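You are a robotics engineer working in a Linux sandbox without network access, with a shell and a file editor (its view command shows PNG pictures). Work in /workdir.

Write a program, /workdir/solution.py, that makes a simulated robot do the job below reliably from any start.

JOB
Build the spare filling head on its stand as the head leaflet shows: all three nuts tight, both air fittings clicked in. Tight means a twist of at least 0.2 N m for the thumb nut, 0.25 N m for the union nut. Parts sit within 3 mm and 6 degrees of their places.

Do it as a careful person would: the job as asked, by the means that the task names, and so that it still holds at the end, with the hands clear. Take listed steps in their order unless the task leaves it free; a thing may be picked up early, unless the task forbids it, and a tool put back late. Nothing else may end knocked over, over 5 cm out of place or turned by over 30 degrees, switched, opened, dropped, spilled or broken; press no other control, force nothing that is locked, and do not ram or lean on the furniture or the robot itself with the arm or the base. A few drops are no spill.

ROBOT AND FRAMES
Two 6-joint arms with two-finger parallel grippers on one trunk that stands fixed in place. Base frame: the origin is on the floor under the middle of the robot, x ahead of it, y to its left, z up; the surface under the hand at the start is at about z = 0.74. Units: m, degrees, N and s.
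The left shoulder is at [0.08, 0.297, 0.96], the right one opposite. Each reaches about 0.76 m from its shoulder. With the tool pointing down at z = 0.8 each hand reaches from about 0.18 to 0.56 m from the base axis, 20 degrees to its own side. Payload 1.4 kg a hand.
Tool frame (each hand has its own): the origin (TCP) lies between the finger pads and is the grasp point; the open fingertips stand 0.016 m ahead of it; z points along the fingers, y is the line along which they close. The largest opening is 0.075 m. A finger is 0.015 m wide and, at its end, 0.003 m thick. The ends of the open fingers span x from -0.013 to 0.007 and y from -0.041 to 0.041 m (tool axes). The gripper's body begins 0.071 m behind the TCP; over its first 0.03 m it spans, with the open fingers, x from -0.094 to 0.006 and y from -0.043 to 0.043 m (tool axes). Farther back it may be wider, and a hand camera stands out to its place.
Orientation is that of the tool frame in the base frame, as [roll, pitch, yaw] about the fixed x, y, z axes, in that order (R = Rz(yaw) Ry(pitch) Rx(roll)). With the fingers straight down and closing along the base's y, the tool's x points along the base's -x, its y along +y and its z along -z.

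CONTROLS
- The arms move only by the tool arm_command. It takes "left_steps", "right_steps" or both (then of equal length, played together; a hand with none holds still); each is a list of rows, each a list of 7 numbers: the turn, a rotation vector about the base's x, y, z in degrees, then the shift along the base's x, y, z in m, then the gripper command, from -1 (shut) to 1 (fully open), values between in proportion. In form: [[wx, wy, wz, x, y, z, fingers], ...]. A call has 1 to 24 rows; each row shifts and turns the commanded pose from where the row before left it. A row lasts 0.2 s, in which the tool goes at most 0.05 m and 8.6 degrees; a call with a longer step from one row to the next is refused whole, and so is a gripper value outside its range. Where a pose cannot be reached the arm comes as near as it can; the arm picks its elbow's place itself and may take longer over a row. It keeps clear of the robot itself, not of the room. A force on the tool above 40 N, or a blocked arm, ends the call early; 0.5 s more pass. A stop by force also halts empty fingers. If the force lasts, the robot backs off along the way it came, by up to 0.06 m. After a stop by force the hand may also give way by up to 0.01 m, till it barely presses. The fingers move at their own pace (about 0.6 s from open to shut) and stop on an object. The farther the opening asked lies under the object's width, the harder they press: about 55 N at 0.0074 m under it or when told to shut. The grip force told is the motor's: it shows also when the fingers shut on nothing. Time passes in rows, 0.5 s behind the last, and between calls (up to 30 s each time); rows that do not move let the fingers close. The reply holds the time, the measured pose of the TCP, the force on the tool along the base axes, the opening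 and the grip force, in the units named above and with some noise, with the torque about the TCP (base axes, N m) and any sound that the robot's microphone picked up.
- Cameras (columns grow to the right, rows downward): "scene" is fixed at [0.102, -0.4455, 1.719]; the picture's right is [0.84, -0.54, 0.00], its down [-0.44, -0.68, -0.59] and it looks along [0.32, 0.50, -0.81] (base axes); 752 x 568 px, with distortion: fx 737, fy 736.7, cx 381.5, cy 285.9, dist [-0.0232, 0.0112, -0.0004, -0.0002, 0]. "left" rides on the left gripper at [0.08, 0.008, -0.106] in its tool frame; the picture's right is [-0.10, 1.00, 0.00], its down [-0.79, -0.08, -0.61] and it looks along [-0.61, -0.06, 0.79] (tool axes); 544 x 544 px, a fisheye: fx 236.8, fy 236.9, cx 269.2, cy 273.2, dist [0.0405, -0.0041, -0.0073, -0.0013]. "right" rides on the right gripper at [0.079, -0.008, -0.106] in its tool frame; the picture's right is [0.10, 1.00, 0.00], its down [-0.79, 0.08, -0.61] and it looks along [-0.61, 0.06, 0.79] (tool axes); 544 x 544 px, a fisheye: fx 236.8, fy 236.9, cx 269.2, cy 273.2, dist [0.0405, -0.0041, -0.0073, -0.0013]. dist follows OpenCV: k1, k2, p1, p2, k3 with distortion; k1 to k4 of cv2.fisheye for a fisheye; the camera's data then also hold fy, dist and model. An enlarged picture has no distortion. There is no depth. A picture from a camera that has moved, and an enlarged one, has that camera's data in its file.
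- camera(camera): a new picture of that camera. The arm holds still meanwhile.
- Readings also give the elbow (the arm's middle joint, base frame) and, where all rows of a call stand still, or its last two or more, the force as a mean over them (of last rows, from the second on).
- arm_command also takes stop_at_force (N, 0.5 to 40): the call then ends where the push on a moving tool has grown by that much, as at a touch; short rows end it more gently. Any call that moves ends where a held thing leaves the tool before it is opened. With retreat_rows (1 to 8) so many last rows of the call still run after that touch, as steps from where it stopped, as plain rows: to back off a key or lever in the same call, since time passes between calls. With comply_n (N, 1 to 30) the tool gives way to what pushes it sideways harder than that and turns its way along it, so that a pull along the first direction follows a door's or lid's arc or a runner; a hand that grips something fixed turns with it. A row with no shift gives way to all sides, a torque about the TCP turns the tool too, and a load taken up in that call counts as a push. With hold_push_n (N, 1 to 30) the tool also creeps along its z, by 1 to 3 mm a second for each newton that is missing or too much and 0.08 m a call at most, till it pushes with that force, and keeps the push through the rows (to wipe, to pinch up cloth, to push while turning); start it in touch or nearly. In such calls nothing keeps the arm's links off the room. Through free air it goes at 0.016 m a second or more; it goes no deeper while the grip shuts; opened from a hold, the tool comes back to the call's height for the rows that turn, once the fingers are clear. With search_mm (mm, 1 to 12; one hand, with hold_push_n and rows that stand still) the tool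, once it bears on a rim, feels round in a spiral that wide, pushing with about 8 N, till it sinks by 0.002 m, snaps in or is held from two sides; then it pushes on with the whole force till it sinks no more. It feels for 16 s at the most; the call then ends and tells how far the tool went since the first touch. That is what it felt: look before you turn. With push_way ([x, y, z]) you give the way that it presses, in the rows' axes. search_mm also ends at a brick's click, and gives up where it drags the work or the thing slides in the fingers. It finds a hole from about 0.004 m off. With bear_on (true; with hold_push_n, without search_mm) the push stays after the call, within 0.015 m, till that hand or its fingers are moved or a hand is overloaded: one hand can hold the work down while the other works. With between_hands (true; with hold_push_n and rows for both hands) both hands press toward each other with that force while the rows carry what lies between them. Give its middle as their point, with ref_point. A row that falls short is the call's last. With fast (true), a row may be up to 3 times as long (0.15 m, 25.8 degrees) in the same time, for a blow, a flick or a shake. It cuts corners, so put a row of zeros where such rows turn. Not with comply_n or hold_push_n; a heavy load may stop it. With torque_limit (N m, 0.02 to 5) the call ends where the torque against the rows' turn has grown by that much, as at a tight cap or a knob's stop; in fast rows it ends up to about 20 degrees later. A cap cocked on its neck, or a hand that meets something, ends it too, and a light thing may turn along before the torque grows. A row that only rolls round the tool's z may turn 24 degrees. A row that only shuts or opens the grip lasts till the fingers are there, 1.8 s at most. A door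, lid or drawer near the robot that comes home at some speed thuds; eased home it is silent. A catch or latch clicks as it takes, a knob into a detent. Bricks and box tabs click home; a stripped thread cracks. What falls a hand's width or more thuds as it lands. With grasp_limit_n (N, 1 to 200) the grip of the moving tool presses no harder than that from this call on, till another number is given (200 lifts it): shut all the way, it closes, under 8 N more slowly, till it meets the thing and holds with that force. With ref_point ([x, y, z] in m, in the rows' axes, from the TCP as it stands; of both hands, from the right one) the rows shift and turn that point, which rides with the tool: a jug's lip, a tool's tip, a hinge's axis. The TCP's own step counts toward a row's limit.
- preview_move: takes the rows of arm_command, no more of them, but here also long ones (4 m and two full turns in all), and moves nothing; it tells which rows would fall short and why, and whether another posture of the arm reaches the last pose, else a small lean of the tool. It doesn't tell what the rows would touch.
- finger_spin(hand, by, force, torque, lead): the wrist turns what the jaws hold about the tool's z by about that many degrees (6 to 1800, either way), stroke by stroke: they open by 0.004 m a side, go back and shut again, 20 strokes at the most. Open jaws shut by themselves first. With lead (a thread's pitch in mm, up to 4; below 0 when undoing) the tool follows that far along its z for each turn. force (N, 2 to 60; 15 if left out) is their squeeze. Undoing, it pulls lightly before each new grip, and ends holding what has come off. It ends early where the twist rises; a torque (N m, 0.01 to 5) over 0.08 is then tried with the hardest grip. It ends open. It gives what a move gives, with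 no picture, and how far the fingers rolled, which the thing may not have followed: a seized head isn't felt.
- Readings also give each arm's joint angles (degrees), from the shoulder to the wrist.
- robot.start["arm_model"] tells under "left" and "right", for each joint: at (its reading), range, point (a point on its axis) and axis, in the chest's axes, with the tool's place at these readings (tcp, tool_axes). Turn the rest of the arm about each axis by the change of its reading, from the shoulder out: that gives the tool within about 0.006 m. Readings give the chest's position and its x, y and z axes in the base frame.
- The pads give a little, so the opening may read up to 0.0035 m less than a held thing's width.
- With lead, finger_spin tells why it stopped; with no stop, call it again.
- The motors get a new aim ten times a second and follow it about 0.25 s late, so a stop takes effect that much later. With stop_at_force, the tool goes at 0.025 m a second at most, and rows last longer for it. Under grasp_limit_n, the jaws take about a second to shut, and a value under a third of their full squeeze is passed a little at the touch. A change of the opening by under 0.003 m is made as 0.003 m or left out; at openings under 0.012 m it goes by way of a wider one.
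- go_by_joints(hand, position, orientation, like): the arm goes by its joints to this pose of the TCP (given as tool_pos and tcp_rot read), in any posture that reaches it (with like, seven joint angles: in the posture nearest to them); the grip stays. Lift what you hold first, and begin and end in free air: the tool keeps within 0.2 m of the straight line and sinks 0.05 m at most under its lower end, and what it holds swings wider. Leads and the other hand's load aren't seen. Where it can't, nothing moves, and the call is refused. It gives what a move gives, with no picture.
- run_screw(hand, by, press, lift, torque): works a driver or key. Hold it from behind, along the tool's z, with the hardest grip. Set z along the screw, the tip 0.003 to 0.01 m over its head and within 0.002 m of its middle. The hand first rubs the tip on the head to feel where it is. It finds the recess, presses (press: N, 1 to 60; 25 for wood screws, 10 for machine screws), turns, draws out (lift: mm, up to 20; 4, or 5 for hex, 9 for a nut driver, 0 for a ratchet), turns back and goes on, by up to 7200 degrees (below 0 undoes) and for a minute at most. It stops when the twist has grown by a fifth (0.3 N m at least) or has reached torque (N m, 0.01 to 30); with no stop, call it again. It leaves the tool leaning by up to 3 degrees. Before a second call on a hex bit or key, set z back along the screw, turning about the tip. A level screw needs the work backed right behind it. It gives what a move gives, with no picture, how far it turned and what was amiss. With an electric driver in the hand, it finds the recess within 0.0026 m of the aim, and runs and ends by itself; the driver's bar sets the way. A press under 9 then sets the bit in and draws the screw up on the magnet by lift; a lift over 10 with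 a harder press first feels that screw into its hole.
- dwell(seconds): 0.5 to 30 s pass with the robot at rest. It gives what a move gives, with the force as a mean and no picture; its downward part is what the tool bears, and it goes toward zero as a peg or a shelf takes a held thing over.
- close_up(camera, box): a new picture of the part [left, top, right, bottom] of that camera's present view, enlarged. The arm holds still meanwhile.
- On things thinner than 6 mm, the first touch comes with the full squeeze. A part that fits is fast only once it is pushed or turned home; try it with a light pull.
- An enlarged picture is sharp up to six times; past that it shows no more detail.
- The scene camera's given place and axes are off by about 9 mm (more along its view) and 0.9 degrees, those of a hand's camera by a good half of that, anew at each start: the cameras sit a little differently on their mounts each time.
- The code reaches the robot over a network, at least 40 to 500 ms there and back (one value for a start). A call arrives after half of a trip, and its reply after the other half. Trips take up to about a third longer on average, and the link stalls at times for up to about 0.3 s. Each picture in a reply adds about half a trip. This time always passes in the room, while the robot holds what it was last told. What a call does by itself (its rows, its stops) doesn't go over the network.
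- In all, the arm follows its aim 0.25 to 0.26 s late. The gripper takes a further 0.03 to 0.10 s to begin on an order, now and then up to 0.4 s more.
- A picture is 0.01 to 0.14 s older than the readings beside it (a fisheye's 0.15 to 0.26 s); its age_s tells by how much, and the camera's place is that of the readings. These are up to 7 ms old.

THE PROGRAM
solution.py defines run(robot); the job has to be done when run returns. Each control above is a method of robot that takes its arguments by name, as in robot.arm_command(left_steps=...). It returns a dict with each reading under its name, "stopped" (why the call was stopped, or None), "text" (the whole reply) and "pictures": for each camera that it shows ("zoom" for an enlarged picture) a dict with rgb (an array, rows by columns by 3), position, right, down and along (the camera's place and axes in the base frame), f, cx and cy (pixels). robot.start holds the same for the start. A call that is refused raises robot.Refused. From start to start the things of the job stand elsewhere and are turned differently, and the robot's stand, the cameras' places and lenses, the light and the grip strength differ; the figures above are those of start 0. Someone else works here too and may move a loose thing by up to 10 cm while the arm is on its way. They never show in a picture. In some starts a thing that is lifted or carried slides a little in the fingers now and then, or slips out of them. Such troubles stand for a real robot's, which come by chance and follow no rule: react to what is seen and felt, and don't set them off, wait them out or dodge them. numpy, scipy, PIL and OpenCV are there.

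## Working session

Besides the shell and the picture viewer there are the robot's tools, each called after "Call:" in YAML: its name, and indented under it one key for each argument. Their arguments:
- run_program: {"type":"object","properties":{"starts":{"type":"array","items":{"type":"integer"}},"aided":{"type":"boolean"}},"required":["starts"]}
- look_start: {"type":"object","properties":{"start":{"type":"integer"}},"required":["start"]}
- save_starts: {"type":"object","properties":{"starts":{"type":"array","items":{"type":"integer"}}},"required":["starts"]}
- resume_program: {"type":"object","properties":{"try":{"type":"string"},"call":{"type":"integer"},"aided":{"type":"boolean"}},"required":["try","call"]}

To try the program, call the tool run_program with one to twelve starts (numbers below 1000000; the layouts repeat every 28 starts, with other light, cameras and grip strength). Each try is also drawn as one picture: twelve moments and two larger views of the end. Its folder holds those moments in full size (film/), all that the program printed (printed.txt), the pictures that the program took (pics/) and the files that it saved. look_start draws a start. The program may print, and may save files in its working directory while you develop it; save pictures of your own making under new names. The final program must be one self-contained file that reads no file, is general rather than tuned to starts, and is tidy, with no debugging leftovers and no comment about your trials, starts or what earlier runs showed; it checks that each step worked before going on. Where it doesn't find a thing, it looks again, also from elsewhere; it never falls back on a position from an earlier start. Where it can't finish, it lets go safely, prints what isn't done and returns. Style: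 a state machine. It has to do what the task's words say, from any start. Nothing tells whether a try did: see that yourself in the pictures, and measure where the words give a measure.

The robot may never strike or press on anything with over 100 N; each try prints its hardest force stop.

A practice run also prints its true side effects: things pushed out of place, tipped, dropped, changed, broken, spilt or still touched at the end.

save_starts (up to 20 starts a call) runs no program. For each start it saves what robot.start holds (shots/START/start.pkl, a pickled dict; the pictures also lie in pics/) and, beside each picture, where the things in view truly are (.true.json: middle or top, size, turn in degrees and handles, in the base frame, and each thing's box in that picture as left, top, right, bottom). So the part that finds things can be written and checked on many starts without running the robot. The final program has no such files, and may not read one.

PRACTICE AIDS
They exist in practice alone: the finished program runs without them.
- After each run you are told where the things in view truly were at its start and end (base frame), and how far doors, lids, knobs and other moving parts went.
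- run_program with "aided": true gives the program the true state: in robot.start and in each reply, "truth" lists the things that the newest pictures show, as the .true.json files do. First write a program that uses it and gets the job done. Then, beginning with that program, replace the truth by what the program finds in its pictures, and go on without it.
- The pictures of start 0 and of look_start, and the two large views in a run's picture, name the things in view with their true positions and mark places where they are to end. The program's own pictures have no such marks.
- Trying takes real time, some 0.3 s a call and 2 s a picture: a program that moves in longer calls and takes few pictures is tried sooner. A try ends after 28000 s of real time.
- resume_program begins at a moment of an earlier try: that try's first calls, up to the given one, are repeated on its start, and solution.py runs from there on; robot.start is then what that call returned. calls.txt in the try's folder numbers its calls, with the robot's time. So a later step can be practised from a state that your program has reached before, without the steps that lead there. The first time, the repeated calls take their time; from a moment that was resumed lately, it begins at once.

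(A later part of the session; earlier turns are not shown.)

```bash
cd /workdir; ls; ls src; wc -l src/*.py; cat dev/mk.sh
```

```text
dev
pics
runs
shots
solution.py
src
start0
a_geom.py
b_shapes.py
c_models.py
c_robot.py
d_view.py
e_calib.py
f_arm.py
g_parts.py
h_sight.py
i_find.py
j_plan.py
k_job.py
   204 src/a_geom.py
   302 src/b_shapes.py
    76 src/c_models.py
    76 src/c_robot.py
   323 src/d_view.py
    92 src/e_calib.py
   244 src/f_arm.py
   227 src/g_parts.py
   110 src/h_sight.py
   244 src/i_find.py
   382 src/j_plan.py
   536 src/k_job.py
  2816 total
#!/bin/bash
# usage: mk.sh [extra files]; RES=runs/NNN_startS/ck/N.pkl
cd /workdir; cat src/*.py dev/spy.py dev/spy_job.py "$@" > solution.py; echo "RESUME='/workdir/$RES'" >> solution.py; python -c "compile(open('solution.py').read(),'s','exec')"
python dev/lint.py
```

```bash
cd /workdir; cat src/f_arm.py; diff -r /tmp/src_050 src
```

```text
# --------------------------------------------------------------------------
# Moving an arm whose joints are soft and stick
# --------------------------------------------------------------------------

class Trouble(Exception):
    """A step did not go as planned."""


class Stop(Trouble):
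    """The robot ended a move early."""


class Arm:
    """Drives one arm by its joints. All poses are in world axes."""
    STIFFNESS = np.array([80, 80, 80, 10, 10, 10])
    BIAS = np.array([[0, -0.15, -0.23, 0.17, 0, 0], [0, 0, 0.28, -0.27, 0.4, 0]]) * DEG
    DRAG = np.array([[0.63, 1.22, 1.18, 1.41, 1.18, 1.0], [0, 2.7, 0.3, 0.39, 0, 0]]) * DEG
    YIELD = np.array([0.35, 0.65, 0.5, 0.4, 0.4, 0.42])
    SCATTER = np.array([0.1, 0.2, 0.2, 0.05, 0.05, 0.06]) * DEG
    STRIDE = np.array([5, 5, 6, 8, 8, 8]) * DEG
    FOLDED = np.array([0, -40, 35, 75, 0, 0]) * DEG
    JOINTS = np.arange(6)

    def __init__(self, robot, hand, calibration):
        self.robot, self.hand, self.calibration = robot, hand, calibration
        self.chain = calibration.chains[hand]
        self.mate, self.part, self.hold, self.heard = None, None, np.eye(4), ""
        self.park = self.FOLDED + np.eye(6)[0] * math.copysign(88 * DEG, self.chain.foot[1])
        self.read(robot.start)
        self.aim, self.commanded, self.grip = self.q, self.chain.tool(self.q), OPEN
        self.drag, self.kick = np.zeros((2, 6)), np.full((2, 6), 1.33)

    def read(self, reply):
        self.reply, self.q = reply, self.chain.read(reply, self.hand)
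        self.opening = reply[self.hand + "_opening"]
        self.heard += reply.get("heard") or ""
        if self.part is not None:
            self.part.T = self.T @ self.hold

    def carry(self, part):
        """From now on this part (or nothing) rides with the tool."""
        self.part = part
        if part is not None:
            self.hold = inv(self.T) @ part.T

    def frames(self, q=None):
        return self.calibration.frames(self.hand, self.q if q is None else q)

    @property
    def T(self):
        return self.frames()[-1]

    @property
    def foot(self):
        return apply(self.calibration.base, self.chain.foot) * [1, 1, 0]

    @property
    def parked(self):
        return abs(self.q - self.park).max() < 5 * DEG

    @property
    def outreach(self):
        """How much farther out than read the wrist stands, since it is bent more than read."""
        return 0.2 * self.calibration.offsets[self.hand][3]

    def room(self, q):
        """The angle left to the joints' ends and to a straight elbow, both as read and truly."""
        bend = q[..., 2:3] - Chain.STRAIGHT
        straighter = bend - np.sqrt(np.maximum(bend ** 2 - 4 * self.outreach / Chain.UPPER, 0))
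        true = q + self.calibration.offsets[self.hand] + straighter * [0, 0.5, -1, 0.5, 0, 0]
        return np.minimum(self.chain.room(q), self.chain.room(true))

    def off_trunk(self, postures, opening, enough):
        """How far the arm keeps from the robot's trunk, both as read and truly."""
        trunk = Body(TRUNK, pose(EX * max(0, -self.outreach)))
        return clearance(*arm_balls(self.chain.frames(postures), opening), [trunk], enough)

    def solve(self, T):
        return self.calibration.solve(self.hand, T)

    def jacobian(self, q, point):
        """Twist of the tool about one of its points, for each joint."""
        return carry(self.frames(q)[-1][:3, :3] @ point) @ self.calibration.jacobian(self.hand, q)

    def strain(self, q, force, point):
        """How far the aim must lead the joints for a point of the tool to exert this force."""
        return self.jacobian(q, point)[:3].T @ force / self.STIFFNESS

    def slack(self, q):
        """The aim at which the joints rest in the middle of their friction."""
        aim = q + self.BIAS[0] + self.BIAS[1] * Calibration.levers(q)
        if self.part is None:
            return aim
        return aim + self.strain(q, EZ * self.part.kind.weight, apply(self.hold, self.part.shape.middle))

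    def rows(self, aims):
        """The rows that lead through these aims, each with the aim and the commanded pose that it ends on."""
        lowest = np.maximum(self.chain.low, [-9, -9, Chain.STRAIGHT + 10 * DEG, -9, -9, -9])
        ahead = [np.clip(aim, lowest, self.chain.high) for aim in aims[::-1]]
        here, T, rows = self.aim, self.commanded, []
        while ahead:
            shift, turn = gap(T, self.chain.tool(ahead[-1]))
            if norm(shift) > 49 * MM or norm(turn) > 8.5 * DEG:
                ahead.append((here + ahead[-1]) / 2)
            else:
                shift, turn = shift.round(4), (turn / DEG).round(2)
                here, T = ahead.pop(), pose(T[:3, 3] + shift, rot(turn * DEG) @ T[:3, :3])
                rows.append(([*map(float, (*turn, *shift)), float(2 * self.grip / OPEN - 1)], here, T))
        return rows

    def send(self, aims, **options):
        rows = self.rows(aims)
        for batch in np.array_split(np.arange(len(rows)), math.ceil(len(rows) / 24)):
            reply = self.robot.arm_command(**{self.hand + "_steps": [rows[index][0] for index in batch]}, **options)
            self.read(reply)
            self.mate.read(reply)
            self.aim, self.commanded = rows[batch[-1]][1:]
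            if reply["stopped"] or any("out of reach" in key for key in reply):
                self.retake()
                self.mate.retake()
                raise Stop(f"the {self.hand} arm {reply['stopped'] or 'fell short'}")

    def retake(self):
        """Aims the arm at where it is, so that its aim is known."""
        keys = ("_tool_pos", "_tcp_rot", "_joint angles")
        position, orientation, angles = (self.reply[self.hand + key] for key in keys)
        self.aim = self.q
        self.commanded = pose(position, Rotation.from_euler("xyz", orientation, degrees=True).as_matrix())
        self.read(self.robot.go_by_joints(hand=self.hand, position=position, orientation=orientation, like=angles))

    def fingers(self, opening, force=FULL_SQUEEZE):
        self.grip = float(np.clip(opening, 0, OPEN))
        self.send([self.aim], grasp_limit_n=force)

    def lead(self, q, step):
        """How far the aim must run ahead of the joints for them to slide along a step."""
        drag = self.DRAG[0] + self.DRAG[1] * Calibration.levers(q) + self.drag[(step > 0) * 1, self.JOINTS]
        return np.clip(step / (0.1 * DEG), -1, 1) * drag

    def track(self, postures, pace):
        """Aims that draw the joints through these postures, slowly at first and at the end."""
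        postures = np.array([self.q, *postures])
        steps = np.diff(postures, axis=0)
        lengths = []
        for q, step in zip(postures, steps):
            shift, turn = np.split(self.chain.jacobian(q + step / 2) @ step, 2)
            lengths.append(max(*abs(step) / self.STRIDE, norm(shift) / (38 * MM), norm(turn) / (7 * DEG), 1e-6))
        marks = np.cumsum([0, *lengths]) / pace
        speeds = np.array([0.1, 0.5] + [1] * max(0, math.ceil(marks[-1] - 1.45)) + [0.6, 0.2, 0.05])
        aims = []
        for mark in np.cumsum(speeds) * marks[-1] / speeds.sum():
            leg = min(np.searchsorted(marks, mark), len(steps)) - 1
            q = postures[leg] + steps[leg] * (mark - marks[leg]) * pace / lengths[leg]
            aims.append(self.slack(q) + self.lead(q, steps[leg]))
        return aims

    def glide(self, postures, pace=1.0, free=True):
        """Moves through these postures; in free air it learns the friction from where it ends."""
        last = postures[-1] - [self.q, *postures][-2]
        self.send(self.track(postures, pace) + [self.slack(postures[-1])])
        if free:
            short = np.clip((postures[-1] - self.q) * np.sign(last), -0.6 * DEG, 0.6 * DEG)
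            self.drag[(last > 0) * 1, self.JOINTS] += 0.15 * short * (abs(last) > DEG)

    def follow(self, postures, pace=1.0):
        """Glides along a route, with a halt at each sharp corner, since the soft arm would cut it."""
        ways = unit(np.diff(self.frames(np.array([self.q, *postures]))[-1][:, :3, 3], axis=0))
        for leg in np.split(postures, 1 + np.flatnonzero((ways[:-1] * ways[1:]).sum(1) < 0.5)):
            self.glide(leg, pace)
            if norm(gap(self.T, self.frames(leg[-1])[-1])[0]) > 35 * MM:
                raise Trouble(f"the {self.hand} arm is held up")

    def line(self, goal):
        """Postures along the straight way to a pose."""
        T = self.T
        shift, turn = gap(T, goal)
        count = math.ceil(max(norm(shift) / (25 * MM), norm(turn) / (10 * DEG), 0.1))
        return list(self.solve(np.array([between(T, goal, (k + 1) / count) for k in range(count)])))

    def nudge(self, step):
        """Shifts the joints by a small step, with a brief tug that just overcomes their friction."""
        before, side, way = self.q, ((step > 0) * 1, self.JOINTS), np.sign(step)
        tug = self.kick[side] * self.lead(before, way) + step / self.YIELD
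        with contextlib.suppress(Stop):
            self.send([self.slack(before) + tug, self.slack(before + step)])
        moved = (self.q - before) * way
        short = np.clip((abs(step) - moved) / self.YIELD / self.DRAG[0], -0.4, 0.4)
        stuck = moved < np.minimum(0.04 * DEG, abs(step) / 2)
        self.kick[side] = np.clip(self.kick[side] + abs(way) * (0.25 * short + 0.06 * stuck), 0.9, 1.8)

    def settle(self, goal, point, way=EZ, across=MM, along=1.5 * MM, turn=1.5 * DEG, tries=8, sink=np.inf):
        """Nudges the arm till a point of the tool is where the goal has it, or has sunk too far under that."""
        def weights(across):
            W = np.eye(6) / turn
            W[:3, :3] = np.eye(3) / across + np.outer(way, way) * (1 / along - 1 / across)
            return W

        def best_step(W, joints):
            options = []
            for count in range(1, len(joints) + 1):
                for some in map(list, itertools.combinations(joints, count)):
                    A, step = W @ J[:, some], np.zeros(6)
                    step[some] = np.linalg.lstsq(A, W @ miss, rcond=None)[0]
                    left = norm(W @ (miss - J @ step))
                    options.append((left ** 2 + norm(A * self.SCATTER[some]) ** 2 / 2, left, step))
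            return min(options, key=lambda option: option[0])[1:]

        for attempt in range(tries + 1):
            T, J = self.T, self.jacobian(self.q, point)
            miss = np.concatenate([apply(goal, point) - apply(T, point), gap(T, goal)[1]])
            if norm(weights(across) @ miss) < 1:
                return True
            if attempt == tries or miss[2] > sink:
                return False
            left, step = best_step(weights(across), (3, 4, 5))
            if left > 0.75 and attempt < tries - 3:
                step = best_step(weights(max(across, 2.5 * MM)), range(6))[1]
            if abs(step).max() > 1.2 * DEG:
                self.glide([self.q + step], pace=0.3, free=False)
            else:
                self.nudge(step)

    def relax(self):
        self.send([self.slack(self.q)])

    def press(self, postures, point, force, shake=0.0, rounds=1, pace=0.3):
        """Moves through these postures and ends bearing down on a point, shaking the wrist if asked."""
        q = postures[-1]
        aims, push = self.track(postures, pace), self.strain(q, -EZ * force, point)
        firm = aims[-1] + push
        aims += [aims[-1] + push * share for share in np.linspace(0, 1, 2 + int(force / 5))[1:]]
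        if shake:
            firm[3:] = (self.slack(q) + push)[3:]
            sway = abs(self.lead(q, np.ones(6))) + shake
            for k in range(1, 6 * rounds + 1):
                aims.append(firm + sway * min(1, k / 4) * [0, 0, 0, math.cos(k), math.sin(k), math.cos(1.6 * k)])
        self.send(aims + [firm])

    def stroke(self, postures, point, force):
        """Turns a nut through these postures, bearing down on it; gives the torque read at the end."""
        self.send([aim + self.strain(aim, -EZ * force, point) for aim in self.track(postures[1:], 1)])
        return self.reply[self.hand + "_moment"][2]
diff -r /tmp/src_050/c_models.py src/c_models.py
68,69c68
< UNION_NUT = Shape(Lathe([(25, 0, STEEL), (29.2, 0), (29.2, 30.7), (28.6, 33.8), (20.5, 33.8), (20.5, 30.5),
<                          (25, 30.5)]))
---
> UNION_NUT = Shape(Lathe([(25, 0, STEEL), (29.7, 0), (29.7, 30.5), (29.1, 34), (21, 34), (21, 30.5), (25, 30.5)]))
diff -r /tmp/src_050/f_arm.py src/f_arm.py
166a167,174
>     def follow(self, postures, pace=1.0):
>         """Glides along a route, with a halt at each sharp corner, since the soft arm would cut it."""
>         ways = unit(np.diff(self.frames(np.array([self.q, *postures]))[-1][:, :3, 3], axis=0))
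>         for leg in np.split(postures, 1 + np.flatnonzero((ways[:-1] * ways[1:]).sum(1) < 0.5)):
>             self.glide(leg, pace)
>             if norm(gap(self.T, self.frames(leg[-1])[-1])[0]) > 35 * MM:
>                 raise Trouble(f"the {self.hand} arm is held up")
> 
diff -r /tmp/src_050/k_job.py src/k_job.py
66c66
<                 who.glide(retreat)
---
>                 who.follow(retreat)
70c70
<         arm.glide(way, pace)
---
>         arm.follow(way, pace)
434c434
<         part.firm = True
---
>         part.firm, part.handled = True, part.handled + 1
490c490
<         part.firm &= shift[2] < 2.6 * MM or not kind.thread
---
>         part.firm &= shift[2] < (2 + 0.3 * part.handled) * MM or not kind.thread
531c531
<                 arm.glide(way)
---
>                 arm.follow(way)
```

```bash
cd /workdir; cat src/k_job.py
```

```text
# --------------------------------------------------------------------------
# The state machine
# --------------------------------------------------------------------------

State = enum.Enum("State", "ORIENT SURVEY CHOOSE SEEK REACH GRASP CARRY SET_DOWN INSERT LEVEL SCREW CLICK "
                           "RELEASE CHECK RECOVER FINISH END")


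class Job:
    """Each state is a method of the same name that returns the next state."""
    MOST_TROUBLES = 40
    LOOKOUTS = np.array([(-300, 90, 0), (-300, -170, 0), (-40, -170, 0), (-40, 70, 0),
                         (200, 70, 0), (200, -170, 0), (420, -170, 0), (420, 90, 0)]) * MM

    def __init__(self, robot):
        self.robot, self.world = robot, World()
        ahead = hinge(2, -90 * DEG, (0.52, 0.12, 0.74))
        self.calibration = Calibration({hand: Chain(robot.start, hand) for hand in HANDS}, inv(ahead))
        self.arms = {hand: Arm(robot, hand, self.calibration) for hand in HANDS}
        self.arms["left"].mate, self.arms["right"].mate = self.arms["right"], self.arms["left"]
        self.eyes = Eyes(robot, self.arms, self.calibration, self.world)
        self.planner = Planner(self.arms, self.calibration, self.world)
        self.finder = Finder(self.world)
        self.move, self.troubles, self.oriented, self.doubted, self.bound = None, 0, False, set(), {}

    def run(self, state=State.ORIENT):
        while state is not State.END:
            try:
                state = getattr(self, state.name.lower())()
            except (Trouble, self.robot.Refused, ValueError) as trouble:
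                print(f"{state.name}: {trouble}")
                self.troubles += 1
                state = State.END if state is State.FINISH else State.RECOVER
            if self.troubles >= self.MOST_TROUBLES and state in (State.ORIENT, State.SURVEY, State.CHOOSE):
                state = State.FINISH

    @property
    def arm(self):
        return self.move.arm

    @property
    def part(self):
        return self.move.part

    # ---- getting about

    def facing(self, arm, target, out, height, tilt, aside=0.0, twist=0.0):
        """The posture with the tool so far out from the shoulder toward a target."""
        turn = bearing(target - arm.foot)
        return arm.solve(pose(arm.foot + heading(turn + aside) * out + EZ * height, leaning(turn + twist, tilt)))

    def apart(self, arm, q, mate_q):
        mate = arm.mate
        return clearance(*arm_balls(arm.frames(q[None]), OPEN), arm_bodies(mate.frames(mate_q), mate.opening), 0.1)[0]

    def travel(self, arm, q, pace=1.0, onward=()):
        """Goes to a posture; the other arm makes room for it and for the postures that are to follow."""
        mate, self.bound[arm] = arm.mate, arm.frames(q)[-1]
        crowded = min(self.apart(arm, at, mate.q) for at in (q, *onward)) < 25 * MM
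        way = None if crowded and not (mate.parked or mate.part) else self.planner.route(arm, q)
        for who in (mate, arm):
            retreat = None if way or who.parked or who.part else self.planner.route(who, who.park)
            if retreat:
                who.follow(retreat)
                way = self.planner.route(arm, q)
        if way is None:
            raise Trouble(f"no free way for the {arm.hand} arm")
        arm.follow(way, pace)

    def spread(self, arm, opening):
        """Sets the opening for the next move, after rising to where the fingers have room for it."""
        openings, bodies = np.linspace(arm.opening, opening, 4), self.world.bodies()
        for way in self.planner.ladder(arm, arm.q):
            if min(self.planner.slack(arm, way[-1][None], width, bodies, 10 * MM)[0] for width in openings) > 4 * MM:
                if way[1:]:
                    arm.glide(way[1:], 0.4)
                break
        arm.grip = opening

    def shift(self, arm, vector, pace=0.4):
        arm.glide(arm.line(shifted(arm.T, vector)), pace, free=False)

    def post_watcher(self):
        """Brings the idle hand to where its camera sees the part's place from the side."""
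        arm, part, mate = self.arm, self.part, self.arm.mate
        lift = EZ * (part.kind.gates[0] - part.kind.drop + 4 * MM)
        working, last = arm.solve([shifted(self.move.place, lift), self.move.place])
        ghost = Body(part.shape, shifted(self.move.place, lift) @ arm.hold)
        bodies = self.world.bodies(part)

        def merit(q):
            if mate.room(q) < 4 * DEG or min(self.apart(mate, q, at) for at in (arm.q, working, last)) < 35 * MM:
                return 0
            if self.planner.slack(mate, q[None], mate.opening, bodies, 30 * MM)[0] < 20 * MM:
                return 0
            view = self.eyes.view(mate.hand, postures={arm.hand: working, mate.hand: q})
            shown = self.eyes.visible(view, apply(ghost.T, part.kind.points), bodies).mean()
            sideways = abs(unit(ghost.middle - view.eye) @ self.move.place[:3, 1])
            return shown * (0.3 + sideways) / (0.2 + norm(ghost.middle - view.eye))

        posts = [self.facing(mate, ghost.middle, out, height, 50 * DEG, aside * DEG) for out in (0.27, 0.33, 0.4)
                 for height in (0.18, 0.24, 0.3) for aside in (-18, 0, 18)]
        best = max(posts, key=merit)
        if merit(best) > 1.25 * merit(mate.q):
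            self.spread(mate, OPEN)
            self.travel(mate, best)

    # ---- looking

    def look(self, part):
        """Enlarged, registered views of a part at the stand from the cameras that can see it."""
        points = apply(part.T, part.kind.points)
        low, high = points.min(0) - 18 * MM, points.max(0) + [18 * MM, 18 * MM, 0]
        region = np.array(box(*zip(low - EZ * 20 * MM, high)))
        views = []
        for camera in (*HANDS, "scene"):
            if self.eyes.visible(self.eyes.view(camera), points, self.world.bodies(part)).mean() > 0.1:
                view = self.eyes.zoom(camera, region)
                if self.eyes.register([view], part):
                    views.append(view)
        return views

    def measure(self, part, shift, turn):
        """Corrects the pose of the held part at the stand, expected within a shift and a turn."""
        spread = np.diag([shift] * 3 + [turn] * 3)
        if not part.adopt(part.sight(self.look(part), self.world.bodies(), spread, held=True)):
            raise Trouble(f"the {part.kind.name} is not seen where it should be")
        self.arm.carry(part)

    def eye_on(self, arm, part, spread):
        """Corrects the pose of a part by one hand's own picture, sinking it only a little; tells if it may be there."""
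        shape, points = part.shape, apply(part.T, part.kind.points)
        if self.eyes.visible(self.eyes.view(arm.hand), points, self.world.bodies(part)).mean() < 0.4:
            return True
        view = self.eyes.zoom(arm.hand, part.middle + unit(shape.corners - shape.middle) * (shape.radius + 20 * MM))
        lowest = part.middle[2] - 3 * MM
        found = part.adopt(part.sight([view], self.world.bodies(), spread, held=arm.part is part))
        ray = unit(part.middle - view.eye)
        part.T = shifted(part.T, ray * max(0, lowest - part.middle[2]) / min(ray[2], -0.5))
        return found

    def clear_scene(self):
        """Folds the arms out of the scene camera's view."""
        for arm in self.arms.values():
            if not arm.parked:
                self.travel(arm, arm.park)

    def sight_from_above(self):
        """Views of the whole table from the scene camera, or None."""
        self.clear_scene()
        cells = self.world.grid(30 * MM).reshape(-1, 3) + EZ * 20 * MM
        views = [self.eyes.take("scene")] + self.eyes.tiles("scene", cells, 2.5, 7)
        if self.eyes.register(views):
            self.eyes.scene = views[0].T
            return views
        return None

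    def sight_of(self, target, stretch):
        """Views of the table round a target from the nearer hand, or None."""
        arm = min(self.arms.values(), key=lambda arm: norm(arm.foot - target))
        share = np.interp(norm(arm.foot - target), [0.2, 0.6], [0, 1])
        for out, height in itertools.product((stretch, stretch / 2, 0), (0.25, 0.29, 0.33)):
            q = self.facing(arm, target, 0.22 + share * (0.19 + out), height, share * (32 + 100 * out) * DEG)
            if arm.room(q) > 3 * DEG and self.planner.slack(arm, q[None], OPEN, self.world.bodies(), 0.1)[0] > 15 * MM:
                self.travel(arm, q)
                cells = self.world.grid(25 * MM).reshape(-1, 3) + EZ * 20 * MM
                near = cells[np.linalg.norm(cells - target, axis=1) < 0.26]
                views = [self.eyes.take(arm.hand)] + self.eyes.tiles(arm.hand, near, 3.2, 4)
                return views if self.eyes.register(views) else None
        return None

    # ---- states

    def orient(self):
        """Finds the bench, and learns each arm's errors from pictures of the stand."""
        for arm in self.arms.values():
            arm.retake()
            arm.grip = 30 * MM
            arm.glide([arm.FOLDED, arm.park])
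        self.eyes.find_bench()
        for hand, arm in self.arms.items():
            far = min(norm(arm.foot) - 0.03, 0.52)
            arm.glide([arm.FOLDED, self.facing(arm, np.zeros(3), np.clip(far - 0.1, 0.3, 0.42), 0.23, 20 * DEG)])
            self.eyes.find_mount(hand)
            self.eyes.register([self.eyes.take(hand)])
            stations = (0.33, 0.18, 0, 55), (far, 0.17, 40, 0), (0.33, 0.18, 10, -55), (0.33, 0.22, 55, 0)
            for out, height, tilt, twist in stations:
                self.travel(arm, self.facing(arm, np.zeros(3), out, height, tilt * DEG, twist=twist * DEG))
                self.eyes.register([self.eyes.take(hand), self.eyes.zoom(hand, STAND.corners)])
            arm.grip = OPEN
            self.travel(arm, arm.park)
        self.oriented = True
        return State.SURVEY

    def survey(self):
        """Finds all loose parts anew; if one is missing, it looks again from other places."""
        self.finder.charts, self.finder.former = [], [(part.kind, part.T) for part in self.world.loose()]
        for scatter in (0, 70 * MM):
            for target in (None, *self.LOOKOUTS + scatter * RANDOM.uniform(-1, 1, self.LOOKOUTS.shape) * [1, 1, 0]):
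                views = self.sight_from_above() if target is None else self.sight_of(target, 2 * scatter)
                if views:
                    self.finder.chart(views)
            for part in () if scatter else self.world.loose():
                part.T = None
            for chart in self.finder.charts:
                chart.add(self.world.loose())
            self.finder.search()
            if all(part.T is not None for part in self.world.parts):
                break
        self.finder.charts, due = [], self.world.due()
        return State.SEEK if due.T is not None and due.entered else State.CHOOSE

    def choose(self):
        """Picks the next move: for the part whose turn it is, or for one that is in its way."""
        self.move, part = None, self.world.due()
        if part is None:
            return State.FINISH
        if part.T is None:
            return State.SEEK
        if part.seated:
            self.move = self.planner.sweep(part)
            return State.SCREW
        if part.cocked:
            self.move = self.planner.straddle(part)
        for loose in self.world.loose() if part.kind is not BUFFERS else ():
            if self.move is None and loose is not part and not loose.handled and self.planner.in_the_way(loose):
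                self.move = self.planner.dare(self.planner.stage, loose)
        self.move = self.move or self.planner.dare(self.planner.advance, part)
        if self.move is None:
            part.handled += 1
            self.finder.refuted.append((part.kind, part.T))
            raise Trouble(f"no way to take the {part.kind.name}")
        return State.REACH

    def seek(self):
        """Turns both hand cameras to the seat of a part that seems to be in it, or is nowhere else to be found."""
        part = self.world.due()
        for arm in self.arms.values():
            out, height = RANDOM.uniform((0.27, 0.2), (0.33, 0.3))
            self.spread(arm, OPEN)
            self.travel(arm, self.facing(arm, part.seat[:3, 3], out, height, 40 * DEG))
        if part.T is None:
            print(f"SEEK: the {part.kind.name} is not on the bench")
            self.troubles += 3
            part.T, part.missed = part.seat, part.missed + 1
        self.move = Move(0, part, arm, 0, OPEN, None, None, part.seat, True)
        return State.CHECK

    def holding(self):
        """Tells by the fingers' opening if the part is between them."""
        arm, width = self.arm, self.move.width
        return max(width - 5.5 * MM, 0.8 * MM) < arm.opening < width + 3 * MM

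    def grasp_pose(self):
        """The tool's pose on the part; at a lying part the fingertips stay just off what it lies on."""
        T = self.part.T @ self.move.grip
        sunk = self.part.floor(self.part.T) - apply(T, both_fingers(self.move.width)[:, :3])[:, 2].min()
        return shifted(T, EZ * max(0, sunk + 0.3 * MM) * (self.part.T[2, 2] < 0.9))

    def reach(self):
        """Brings the open hand over the part, and makes sure that the loose parts lie as they did."""
        arm, part, move, T = self.arm, self.part, self.move, self.grasp_pose()
        move.hover = self.planner.headroom(arm, T, move.opening, self.world.bodies(part))
        self.spread(arm, move.opening)
        self.travel(arm, arm.solve(shifted(T, EZ * move.hover)), onward=[arm.solve(T)])
        views = [self.eyes.take(arm.hand), self.eyes.take("scene")]
        self.eyes.register(views[:1])
        for moved in set(self.finder.gone(views)) - self.doubted:
            self.doubted.add(moved)
            raise Trouble(f"the {moved.kind.name} has been moved")
        if not self.eye_on(arm, part, np.diag([3 * MM, 3 * MM, 1.5 * MM, 0.4 * DEG, 0.4 * DEG, 1.5 * DEG])):
            self.finder.refuted.append((part.kind, part.T))
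            raise Trouble(f"the {part.kind.name} is not where it seemed to be")
        return State.GRASP

    def approach(self, lift, **tolerances):
        """Brings the open fingers to their place on the part, or so far over it."""
        T = shifted(self.grasp_pose(), EZ * lift)
        self.arm.settle(T, PAD, **tolerances)
        if norm(gap(T, self.arm.T)[0]) > 13 * MM:
            raise Trouble(f"the fingers do not get to the {self.part.kind.name}")

    def grasp(self):
        """Takes the part and lifts it; one that is stuck in its seat is every other time only pushed on."""
        arm, part, move = self.arm, self.part, self.move
        for lift in np.arange(move.hover - 4 * MM, 6 * MM, -12 * MM) if move.tight or move.hover > HOVER else ():
            self.approach(lift, along=3 * MM)
        arm.glide(arm.line(shifted(self.grasp_pose(), EZ * 1.5 * MM)), 0.25)
        self.approach(0, across=1.5 * MM)
        self.eye_on(arm, part, np.diag([1.5 * MM] * 3 + [0.3 * DEG] * 3))
        self.approach(0, across=1.2 * MM)
        arm.fingers(0, part.kind.squeeze)
        arm.relax()
        part.handled += 1
        self.troubles += part.handled > 5
        askew = abs(move.grip[2, 1]) > (0.2 if arm.opening > move.width + 3 * MM else 0.8)
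        if askew:
            move.width = max(arm.opening, 10 * MM)
        if not self.holding():
            raise Trouble(f"the fingers are {arm.opening / MM:.0f} mm apart on the {part.kind.name}")
        move.origin, self.doubted, arm.heard = part.T, set(), ""
        arm.carry(part)
        if askew:
            self.planner.aside(move)
        else:
            pinched = apply(move.grip, PAD)
            arm.hold = turned(arm.hold, swing(arm.hold[:3, 2], arm.hold[:3, 2] * [1, 0, 1]), apply(arm.hold, pinched))
            arm.hold[1, 3] -= apply(arm.hold, pinched)[1]
        if move.levels:
            return State.LEVEL
        if move.final and part.entered and not part.kind.hoop and part.handled % 2 == 0:
            return State.INSERT
        move.lifted = True
        self.shift(arm, EZ * move.hover, 0.25)
        if not self.holding():
            raise Trouble(f"the {part.kind.name} did not come along")
        return State.CARRY

    def carry(self):
        """Takes the part to just over its goal."""
        arm, part, move = self.arm, self.part, self.move
        lift = self.planner.entry(part) if move.final else HOVER
        goal = part.kind.nearest(shifted(move.goal, EZ * lift), move.place @ arm.hold)
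        if part.over_seat and part.height < self.planner.entry(part):
            self.shift(arm, EZ * (self.planner.entry(part) - part.height), 0.25)
        self.travel(arm, arm.solve(goal @ inv(arm.hold)), 0.8, [arm.solve(move.place)])
        return State.INSERT if move.final else State.SET_DOWN

    def tool_for(self, goal, lift=0.0):
        """The tool's pose that has the held part at a goal, or over it."""
        return self.part.kind.nearest(shifted(goal, EZ * lift), self.part.T) @ inv(self.arm.hold)

    def set_down(self):
        """Stands the part on the table, to be taken anew later."""
        arm, part = self.arm, self.part
        self.eye_on(arm, part, np.diag([2 * MM] * 3 + [2 * DEG] * 3))
        arm.carry(part)
        arm.press(arm.line(self.tool_for(self.move.goal, -1.5 * MM)), PAD, 1.5, pace=0.2)
        return State.RELEASE

    def align(self, gate, guided=False):
        """Brings the part just over a gate, so that a dip of the shoulder lands it in the middle."""
        arm, part = self.arm, self.part
        nose, over, across = EZ * part.kind.nose, 5 * MM, 1.5 * MM if guided else 0.45 * MM
        for attempt in range(6):
            point = apply(arm.hold, nose)
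            way = EZ if guided else arm.jacobian(arm.q, point)[:3, 1]
            way = unit(way * np.sign(way[2]))
            goal = shifted(self.tool_for(part.seat, gate), way * over)
            miss = apply(goal, point) - apply(arm.T, point)
            if attempt and norm(np.cross(miss, way)) < across + 0.1 * MM * (attempt + 1) and abs(miss @ way) < 4 * MM:
                return
            if norm(miss) > 8 * MM or miss[2] > over - MM:
                arm.glide(arm.line(shifted(goal, EZ * 2 * MM)), 0.25, free=miss[2] < 0)
            arm.settle(goal, point, way, across, 2.5 * MM, part.kind.turn, tries=10, sink=over - 0.5 * MM)
            self.measure(part, 1.3 * MM, 1 * DEG)

    def dip(self, depth, pushes):
        """Lowers the part by the shoulder alone, pushing harder while it hangs; tells if it got down."""
        arm, part = self.arm, self.part
        point = apply(arm.hold, EZ * part.kind.nose)
        goal = arm.q + np.eye(6)[1] * (depth - part.height) / arm.jacobian(arm.q, point)[2, 1]
        for force, shake in pushes:
            if part.height > depth + 2.2 * MM:
                arm.press([goal], point, force, shake, 2, pace=0.15)
        return part.height <= depth + 2.2 * MM

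    def insert(self):
        """Steers the part through each of its gates by sight, and presses it down onto its seat or its thread."""
        arm, part, kind = self.arm, self.part, self.part.kind
        self.post_watcher()
        self.measure(part, 3.2 * MM, 2 * DEG)
        if kind.click and self.move.lifted and norm(apply(arm.hold @ self.move.grip, PAD) - PAD) > 6.2 * MM:
            raise Trouble(f"the {kind.name} has slid in the fingers")
        for gate in kind.gates[self.move.lifted | (kind.gates < part.height + 3 * MM)]:
            depth = max(gate - (3.7 if kind.click else 6.5) * MM, kind.drop)
            for _ in range(5):
                self.align(gate, guided=gate < kind.gates[0])
                if self.dip(depth, ((1, 0), (3, 0.6 * DEG), (5, 1.6 * DEG))):
                    break
                self.shift(arm, EZ * (gate + 5 * MM - part.height))
            else:
                raise Trouble(f"the {kind.name} does not go in")
        if kind.coil:
            self.align(2.5 * MM)
            self.dip(MM, [(0.5, 0)])
        for force, shake in () if kind.coil else ((2, 0), (5, 0.6 * DEG), (8, 1.6 * DEG)):
            if part.height > kind.drop + kind.thread + MM:
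                way = arm.line(self.tool_for(part.seat, kind.drop + kind.thread))
                arm.press(way, apply(arm.hold, EZ * kind.nose), force, shake, 2)
        arm.relax()
        hanging = not kind.coil and part.height > kind.drop + kind.thread + 6 * MM
        if hanging or not part.entered:
            raise Trouble(f"the {kind.name} has missed its seat")
        return State.CLICK if kind.click else State.RELEASE

    def level(self):
        """Turns a cocked ring level, with its low side drawn against its host, and slides it down."""
        arm, part, ring = self.arm, self.part, self.part.kind.hoop
        with contextlib.suppress(Trouble):
            self.measure(part, 2 * MM, 3 * DEG)
        uphill = -heading(bearing(part.T[:3, 2])) * MM
        for shift, force in ((uphill + EZ * (ring.gates[0] - 4 * MM), 1), (EZ * ring.drop, 3)):
            arm.press(arm.line(self.tool_for(shifted(part.seat, shift))), arm.hold[:3, 3], force, 0.6 * DEG)
        return State.RELEASE

    def screw(self):
        """Runs a nut down with a grip that slips at a safe torque; once the nut resists, it grips harder."""
        arm, part, kind, move, tools = self.arm, self.part, self.part.kind, self.move, self.move.grip
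        self.spread(arm, move.opening)
        point, left, torque, proofs = inv(tools[0])[:3, 3], part.height, 0, 0
        postures = arm.solve(shifted(part.seat, EZ * left) @ tools)
        self.travel(arm, arm.solve(shifted(part.seat @ tools[0], EZ * (left + HOVER))), onward=postures)
        arm.glide(arm.line(shifted(part.seat @ tools[0], EZ * left)), 0.25)
        idle = [arm.stroke(postures, point, 0)]
        while proofs < 2:
            if left < -2 * kind.pitch:
                raise Trouble(f"the {kind.name} does not come tight")
            proving, part.T = torque > 0.13 and left < 1.5 * MM, shifted(part.seat, EZ * max(left, 0))
            postures = arm.solve(part.T @ tools[-6 * proving:])
            arm.glide(list(postures[-2::-1]))
            arm.fingers(0, (0.85 + 0.6 * proving) / move.width + 3)
            if not self.holding():
                raise Trouble(f"the fingers miss the {kind.name}")
            reading = arm.stroke(postures, point, 4)
            torque = reading - np.median(idle)
            idle += [reading - 0.04] * int(left > 2 * MM)
            proofs = proofs + 1 if proving and torque > kind.torque + 0.03 else 0
            left -= kind.pitch * (len(postures) - 1) / 36
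            arm.relax()
            arm.fingers(move.opening)
        part.firm, part.handled = True, part.handled + 1
        self.shift(arm, EZ * HOVER, 0.25)
        return State.CHECK

    def snapped(self):
        return self.part.kind.click and ("snap" in self.arm.heard or "click" in self.arm.heard)

    def click(self):
        """Presses a fitting harder and harder till it is heard to snap in."""
        arm, part = self.arm, self.part
        for force in (12, 19, 26, 32):
            with contextlib.suppress(Stop):
                arm.press([arm.solve(shifted(arm.T, -EZ * max(part.height, MM)))], arm.hold[:3, 3], force, 0.5 * DEG)
            arm.relax()
            if self.snapped():
                return State.RELEASE
            self.measure(part, 1.5 * MM, 2 * DEG)
            if abs(part.height) > 4 * MM:
                break
        raise Trouble(f"the {part.kind.name} does not click in")

    def release(self):
        """Lets go; fingers that have no room to open take the part a little higher first."""
        arm, part, move = self.arm, self.part, self.move
        opening = min(move.width + 11 * MM, OPEN)
        part.firm |= self.snapped()
        arm.relax()
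        arm.carry(None)
        arm.fingers(opening)
        for _ in range(3):
            if arm.opening < move.width + 3 * MM:
                arm.fingers(0, part.kind.squeeze)
                self.shift(arm, EZ * 4 * MM)
                arm.fingers(opening)
        self.shift(arm, EZ * HOVER, 0.25)
        if move.final:
            return State.CHECK
        part.T = shifted(part.kind.nearest(move.goal, part.T), gap(move.goal, part.T)[0] * [1, 1, 0])
        return State.CHOOSE

    def check(self):
        """Looks for the part in its seat and on the way into it; one that sits badly is taken up again."""
        part, kind, fits = self.part, self.part.kind, []
        home = part.T = kind.nearest(shifted(part.seat, EZ * np.clip(part.height, 0, kind.thread)), part.T)
        if not (kind.click and part.firm):
            views, spread = self.look(part), np.diag([1.5 * MM, 1.5 * MM, 2.5 * MM] + [2 * DEG] * 3)
            for T in (home, *[kind.nearest(snag, home) for snag in part.snags]):
                if not fits or fits[0].credit < 0.6 or fits[0].T[2, 2] < math.cos(6 * DEG):
                    part.T = T
                    fits.append(part.sight(views, self.world.bodies(), spread))
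            if not part.adopt(max(fits, key=lambda fit: fit.credit + 0.04 * (fit is fits[0]))):
                part.T, part.seated = None, False
                raise Trouble(f"the {kind.name} is not seen in its place")
        shift, turn = gap(kind.nearest(part.seat, part.T), part.T)
        centred = not kind.coil or norm(shift[:2]) < (1.5 + 0.3 * part.handled) * MM
        level = -2.6 * MM < shift[2] < kind.thread + 2.6 * MM and norm(turn) < 6 * DEG
        part.firm &= shift[2] < (2 + 0.3 * part.handled) * MM or not kind.thread
        part.seated = centred and level and (part.firm or not kind.click)
        part.done = part.seated and part.firm
        if part.done:
            self.planner.failures.clear()
        elif not part.seated:
            print(f"CHECK: the {kind.name} is {norm(shift) / MM:.1f} mm and {norm(turn) / DEG:.0f} degrees off")
            self.troubles += 1
        return State.CHOOSE

    def recover(self):
        """With the part still in hand, tries again if the grip is hard, or puts it down; else surveys the bench."""
        if self.move is None:
            return State.SURVEY if self.oriented else State.ORIENT
        arm, part, move = self.arm, self.part, self.move
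        move.setbacks += 1
        self.planner.failures.append((arm, self.bound[arm]))
        if arm.part and self.holding() and move.setbacks < 6 and not self.snapped():
            if move.setbacks > 3:
                self.planner.aside(move)
            elif move.setbacks > 1 or part.kind.squeeze < FULL_SQUEEZE:
                move.goal, move.place, move.final = move.origin, move.origin @ inv(arm.hold), False
            return State.CARRY
        if arm.part and move.final and part.over_seat and move.setbacks < 6:
            return State.RELEASE
        if arm.part:
            arm.carry(None)
            part.T = None
        if arm.grip < move.width:
            arm.fingers(move.opening)
        self.move = None
        self.travel(arm, arm.park, 0.5)
        return State.SEEK if part is self.world.due() and part.T is not None and part.entered else State.SURVEY

    def finish(self):
        """Tells how far the job has got, and takes the empty hands away."""
        undone = [part.kind.name for part in self.world.parts if not part.done]
        print("Not done: " + ", ".join(undone) if undone else "The filling head is built.")
        for arm in self.arms.values():
            way = self.planner.route(arm, arm.park)
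            if way:
                arm.follow(way)
        return State.END


def run(robot):
    Job(robot).run()
```

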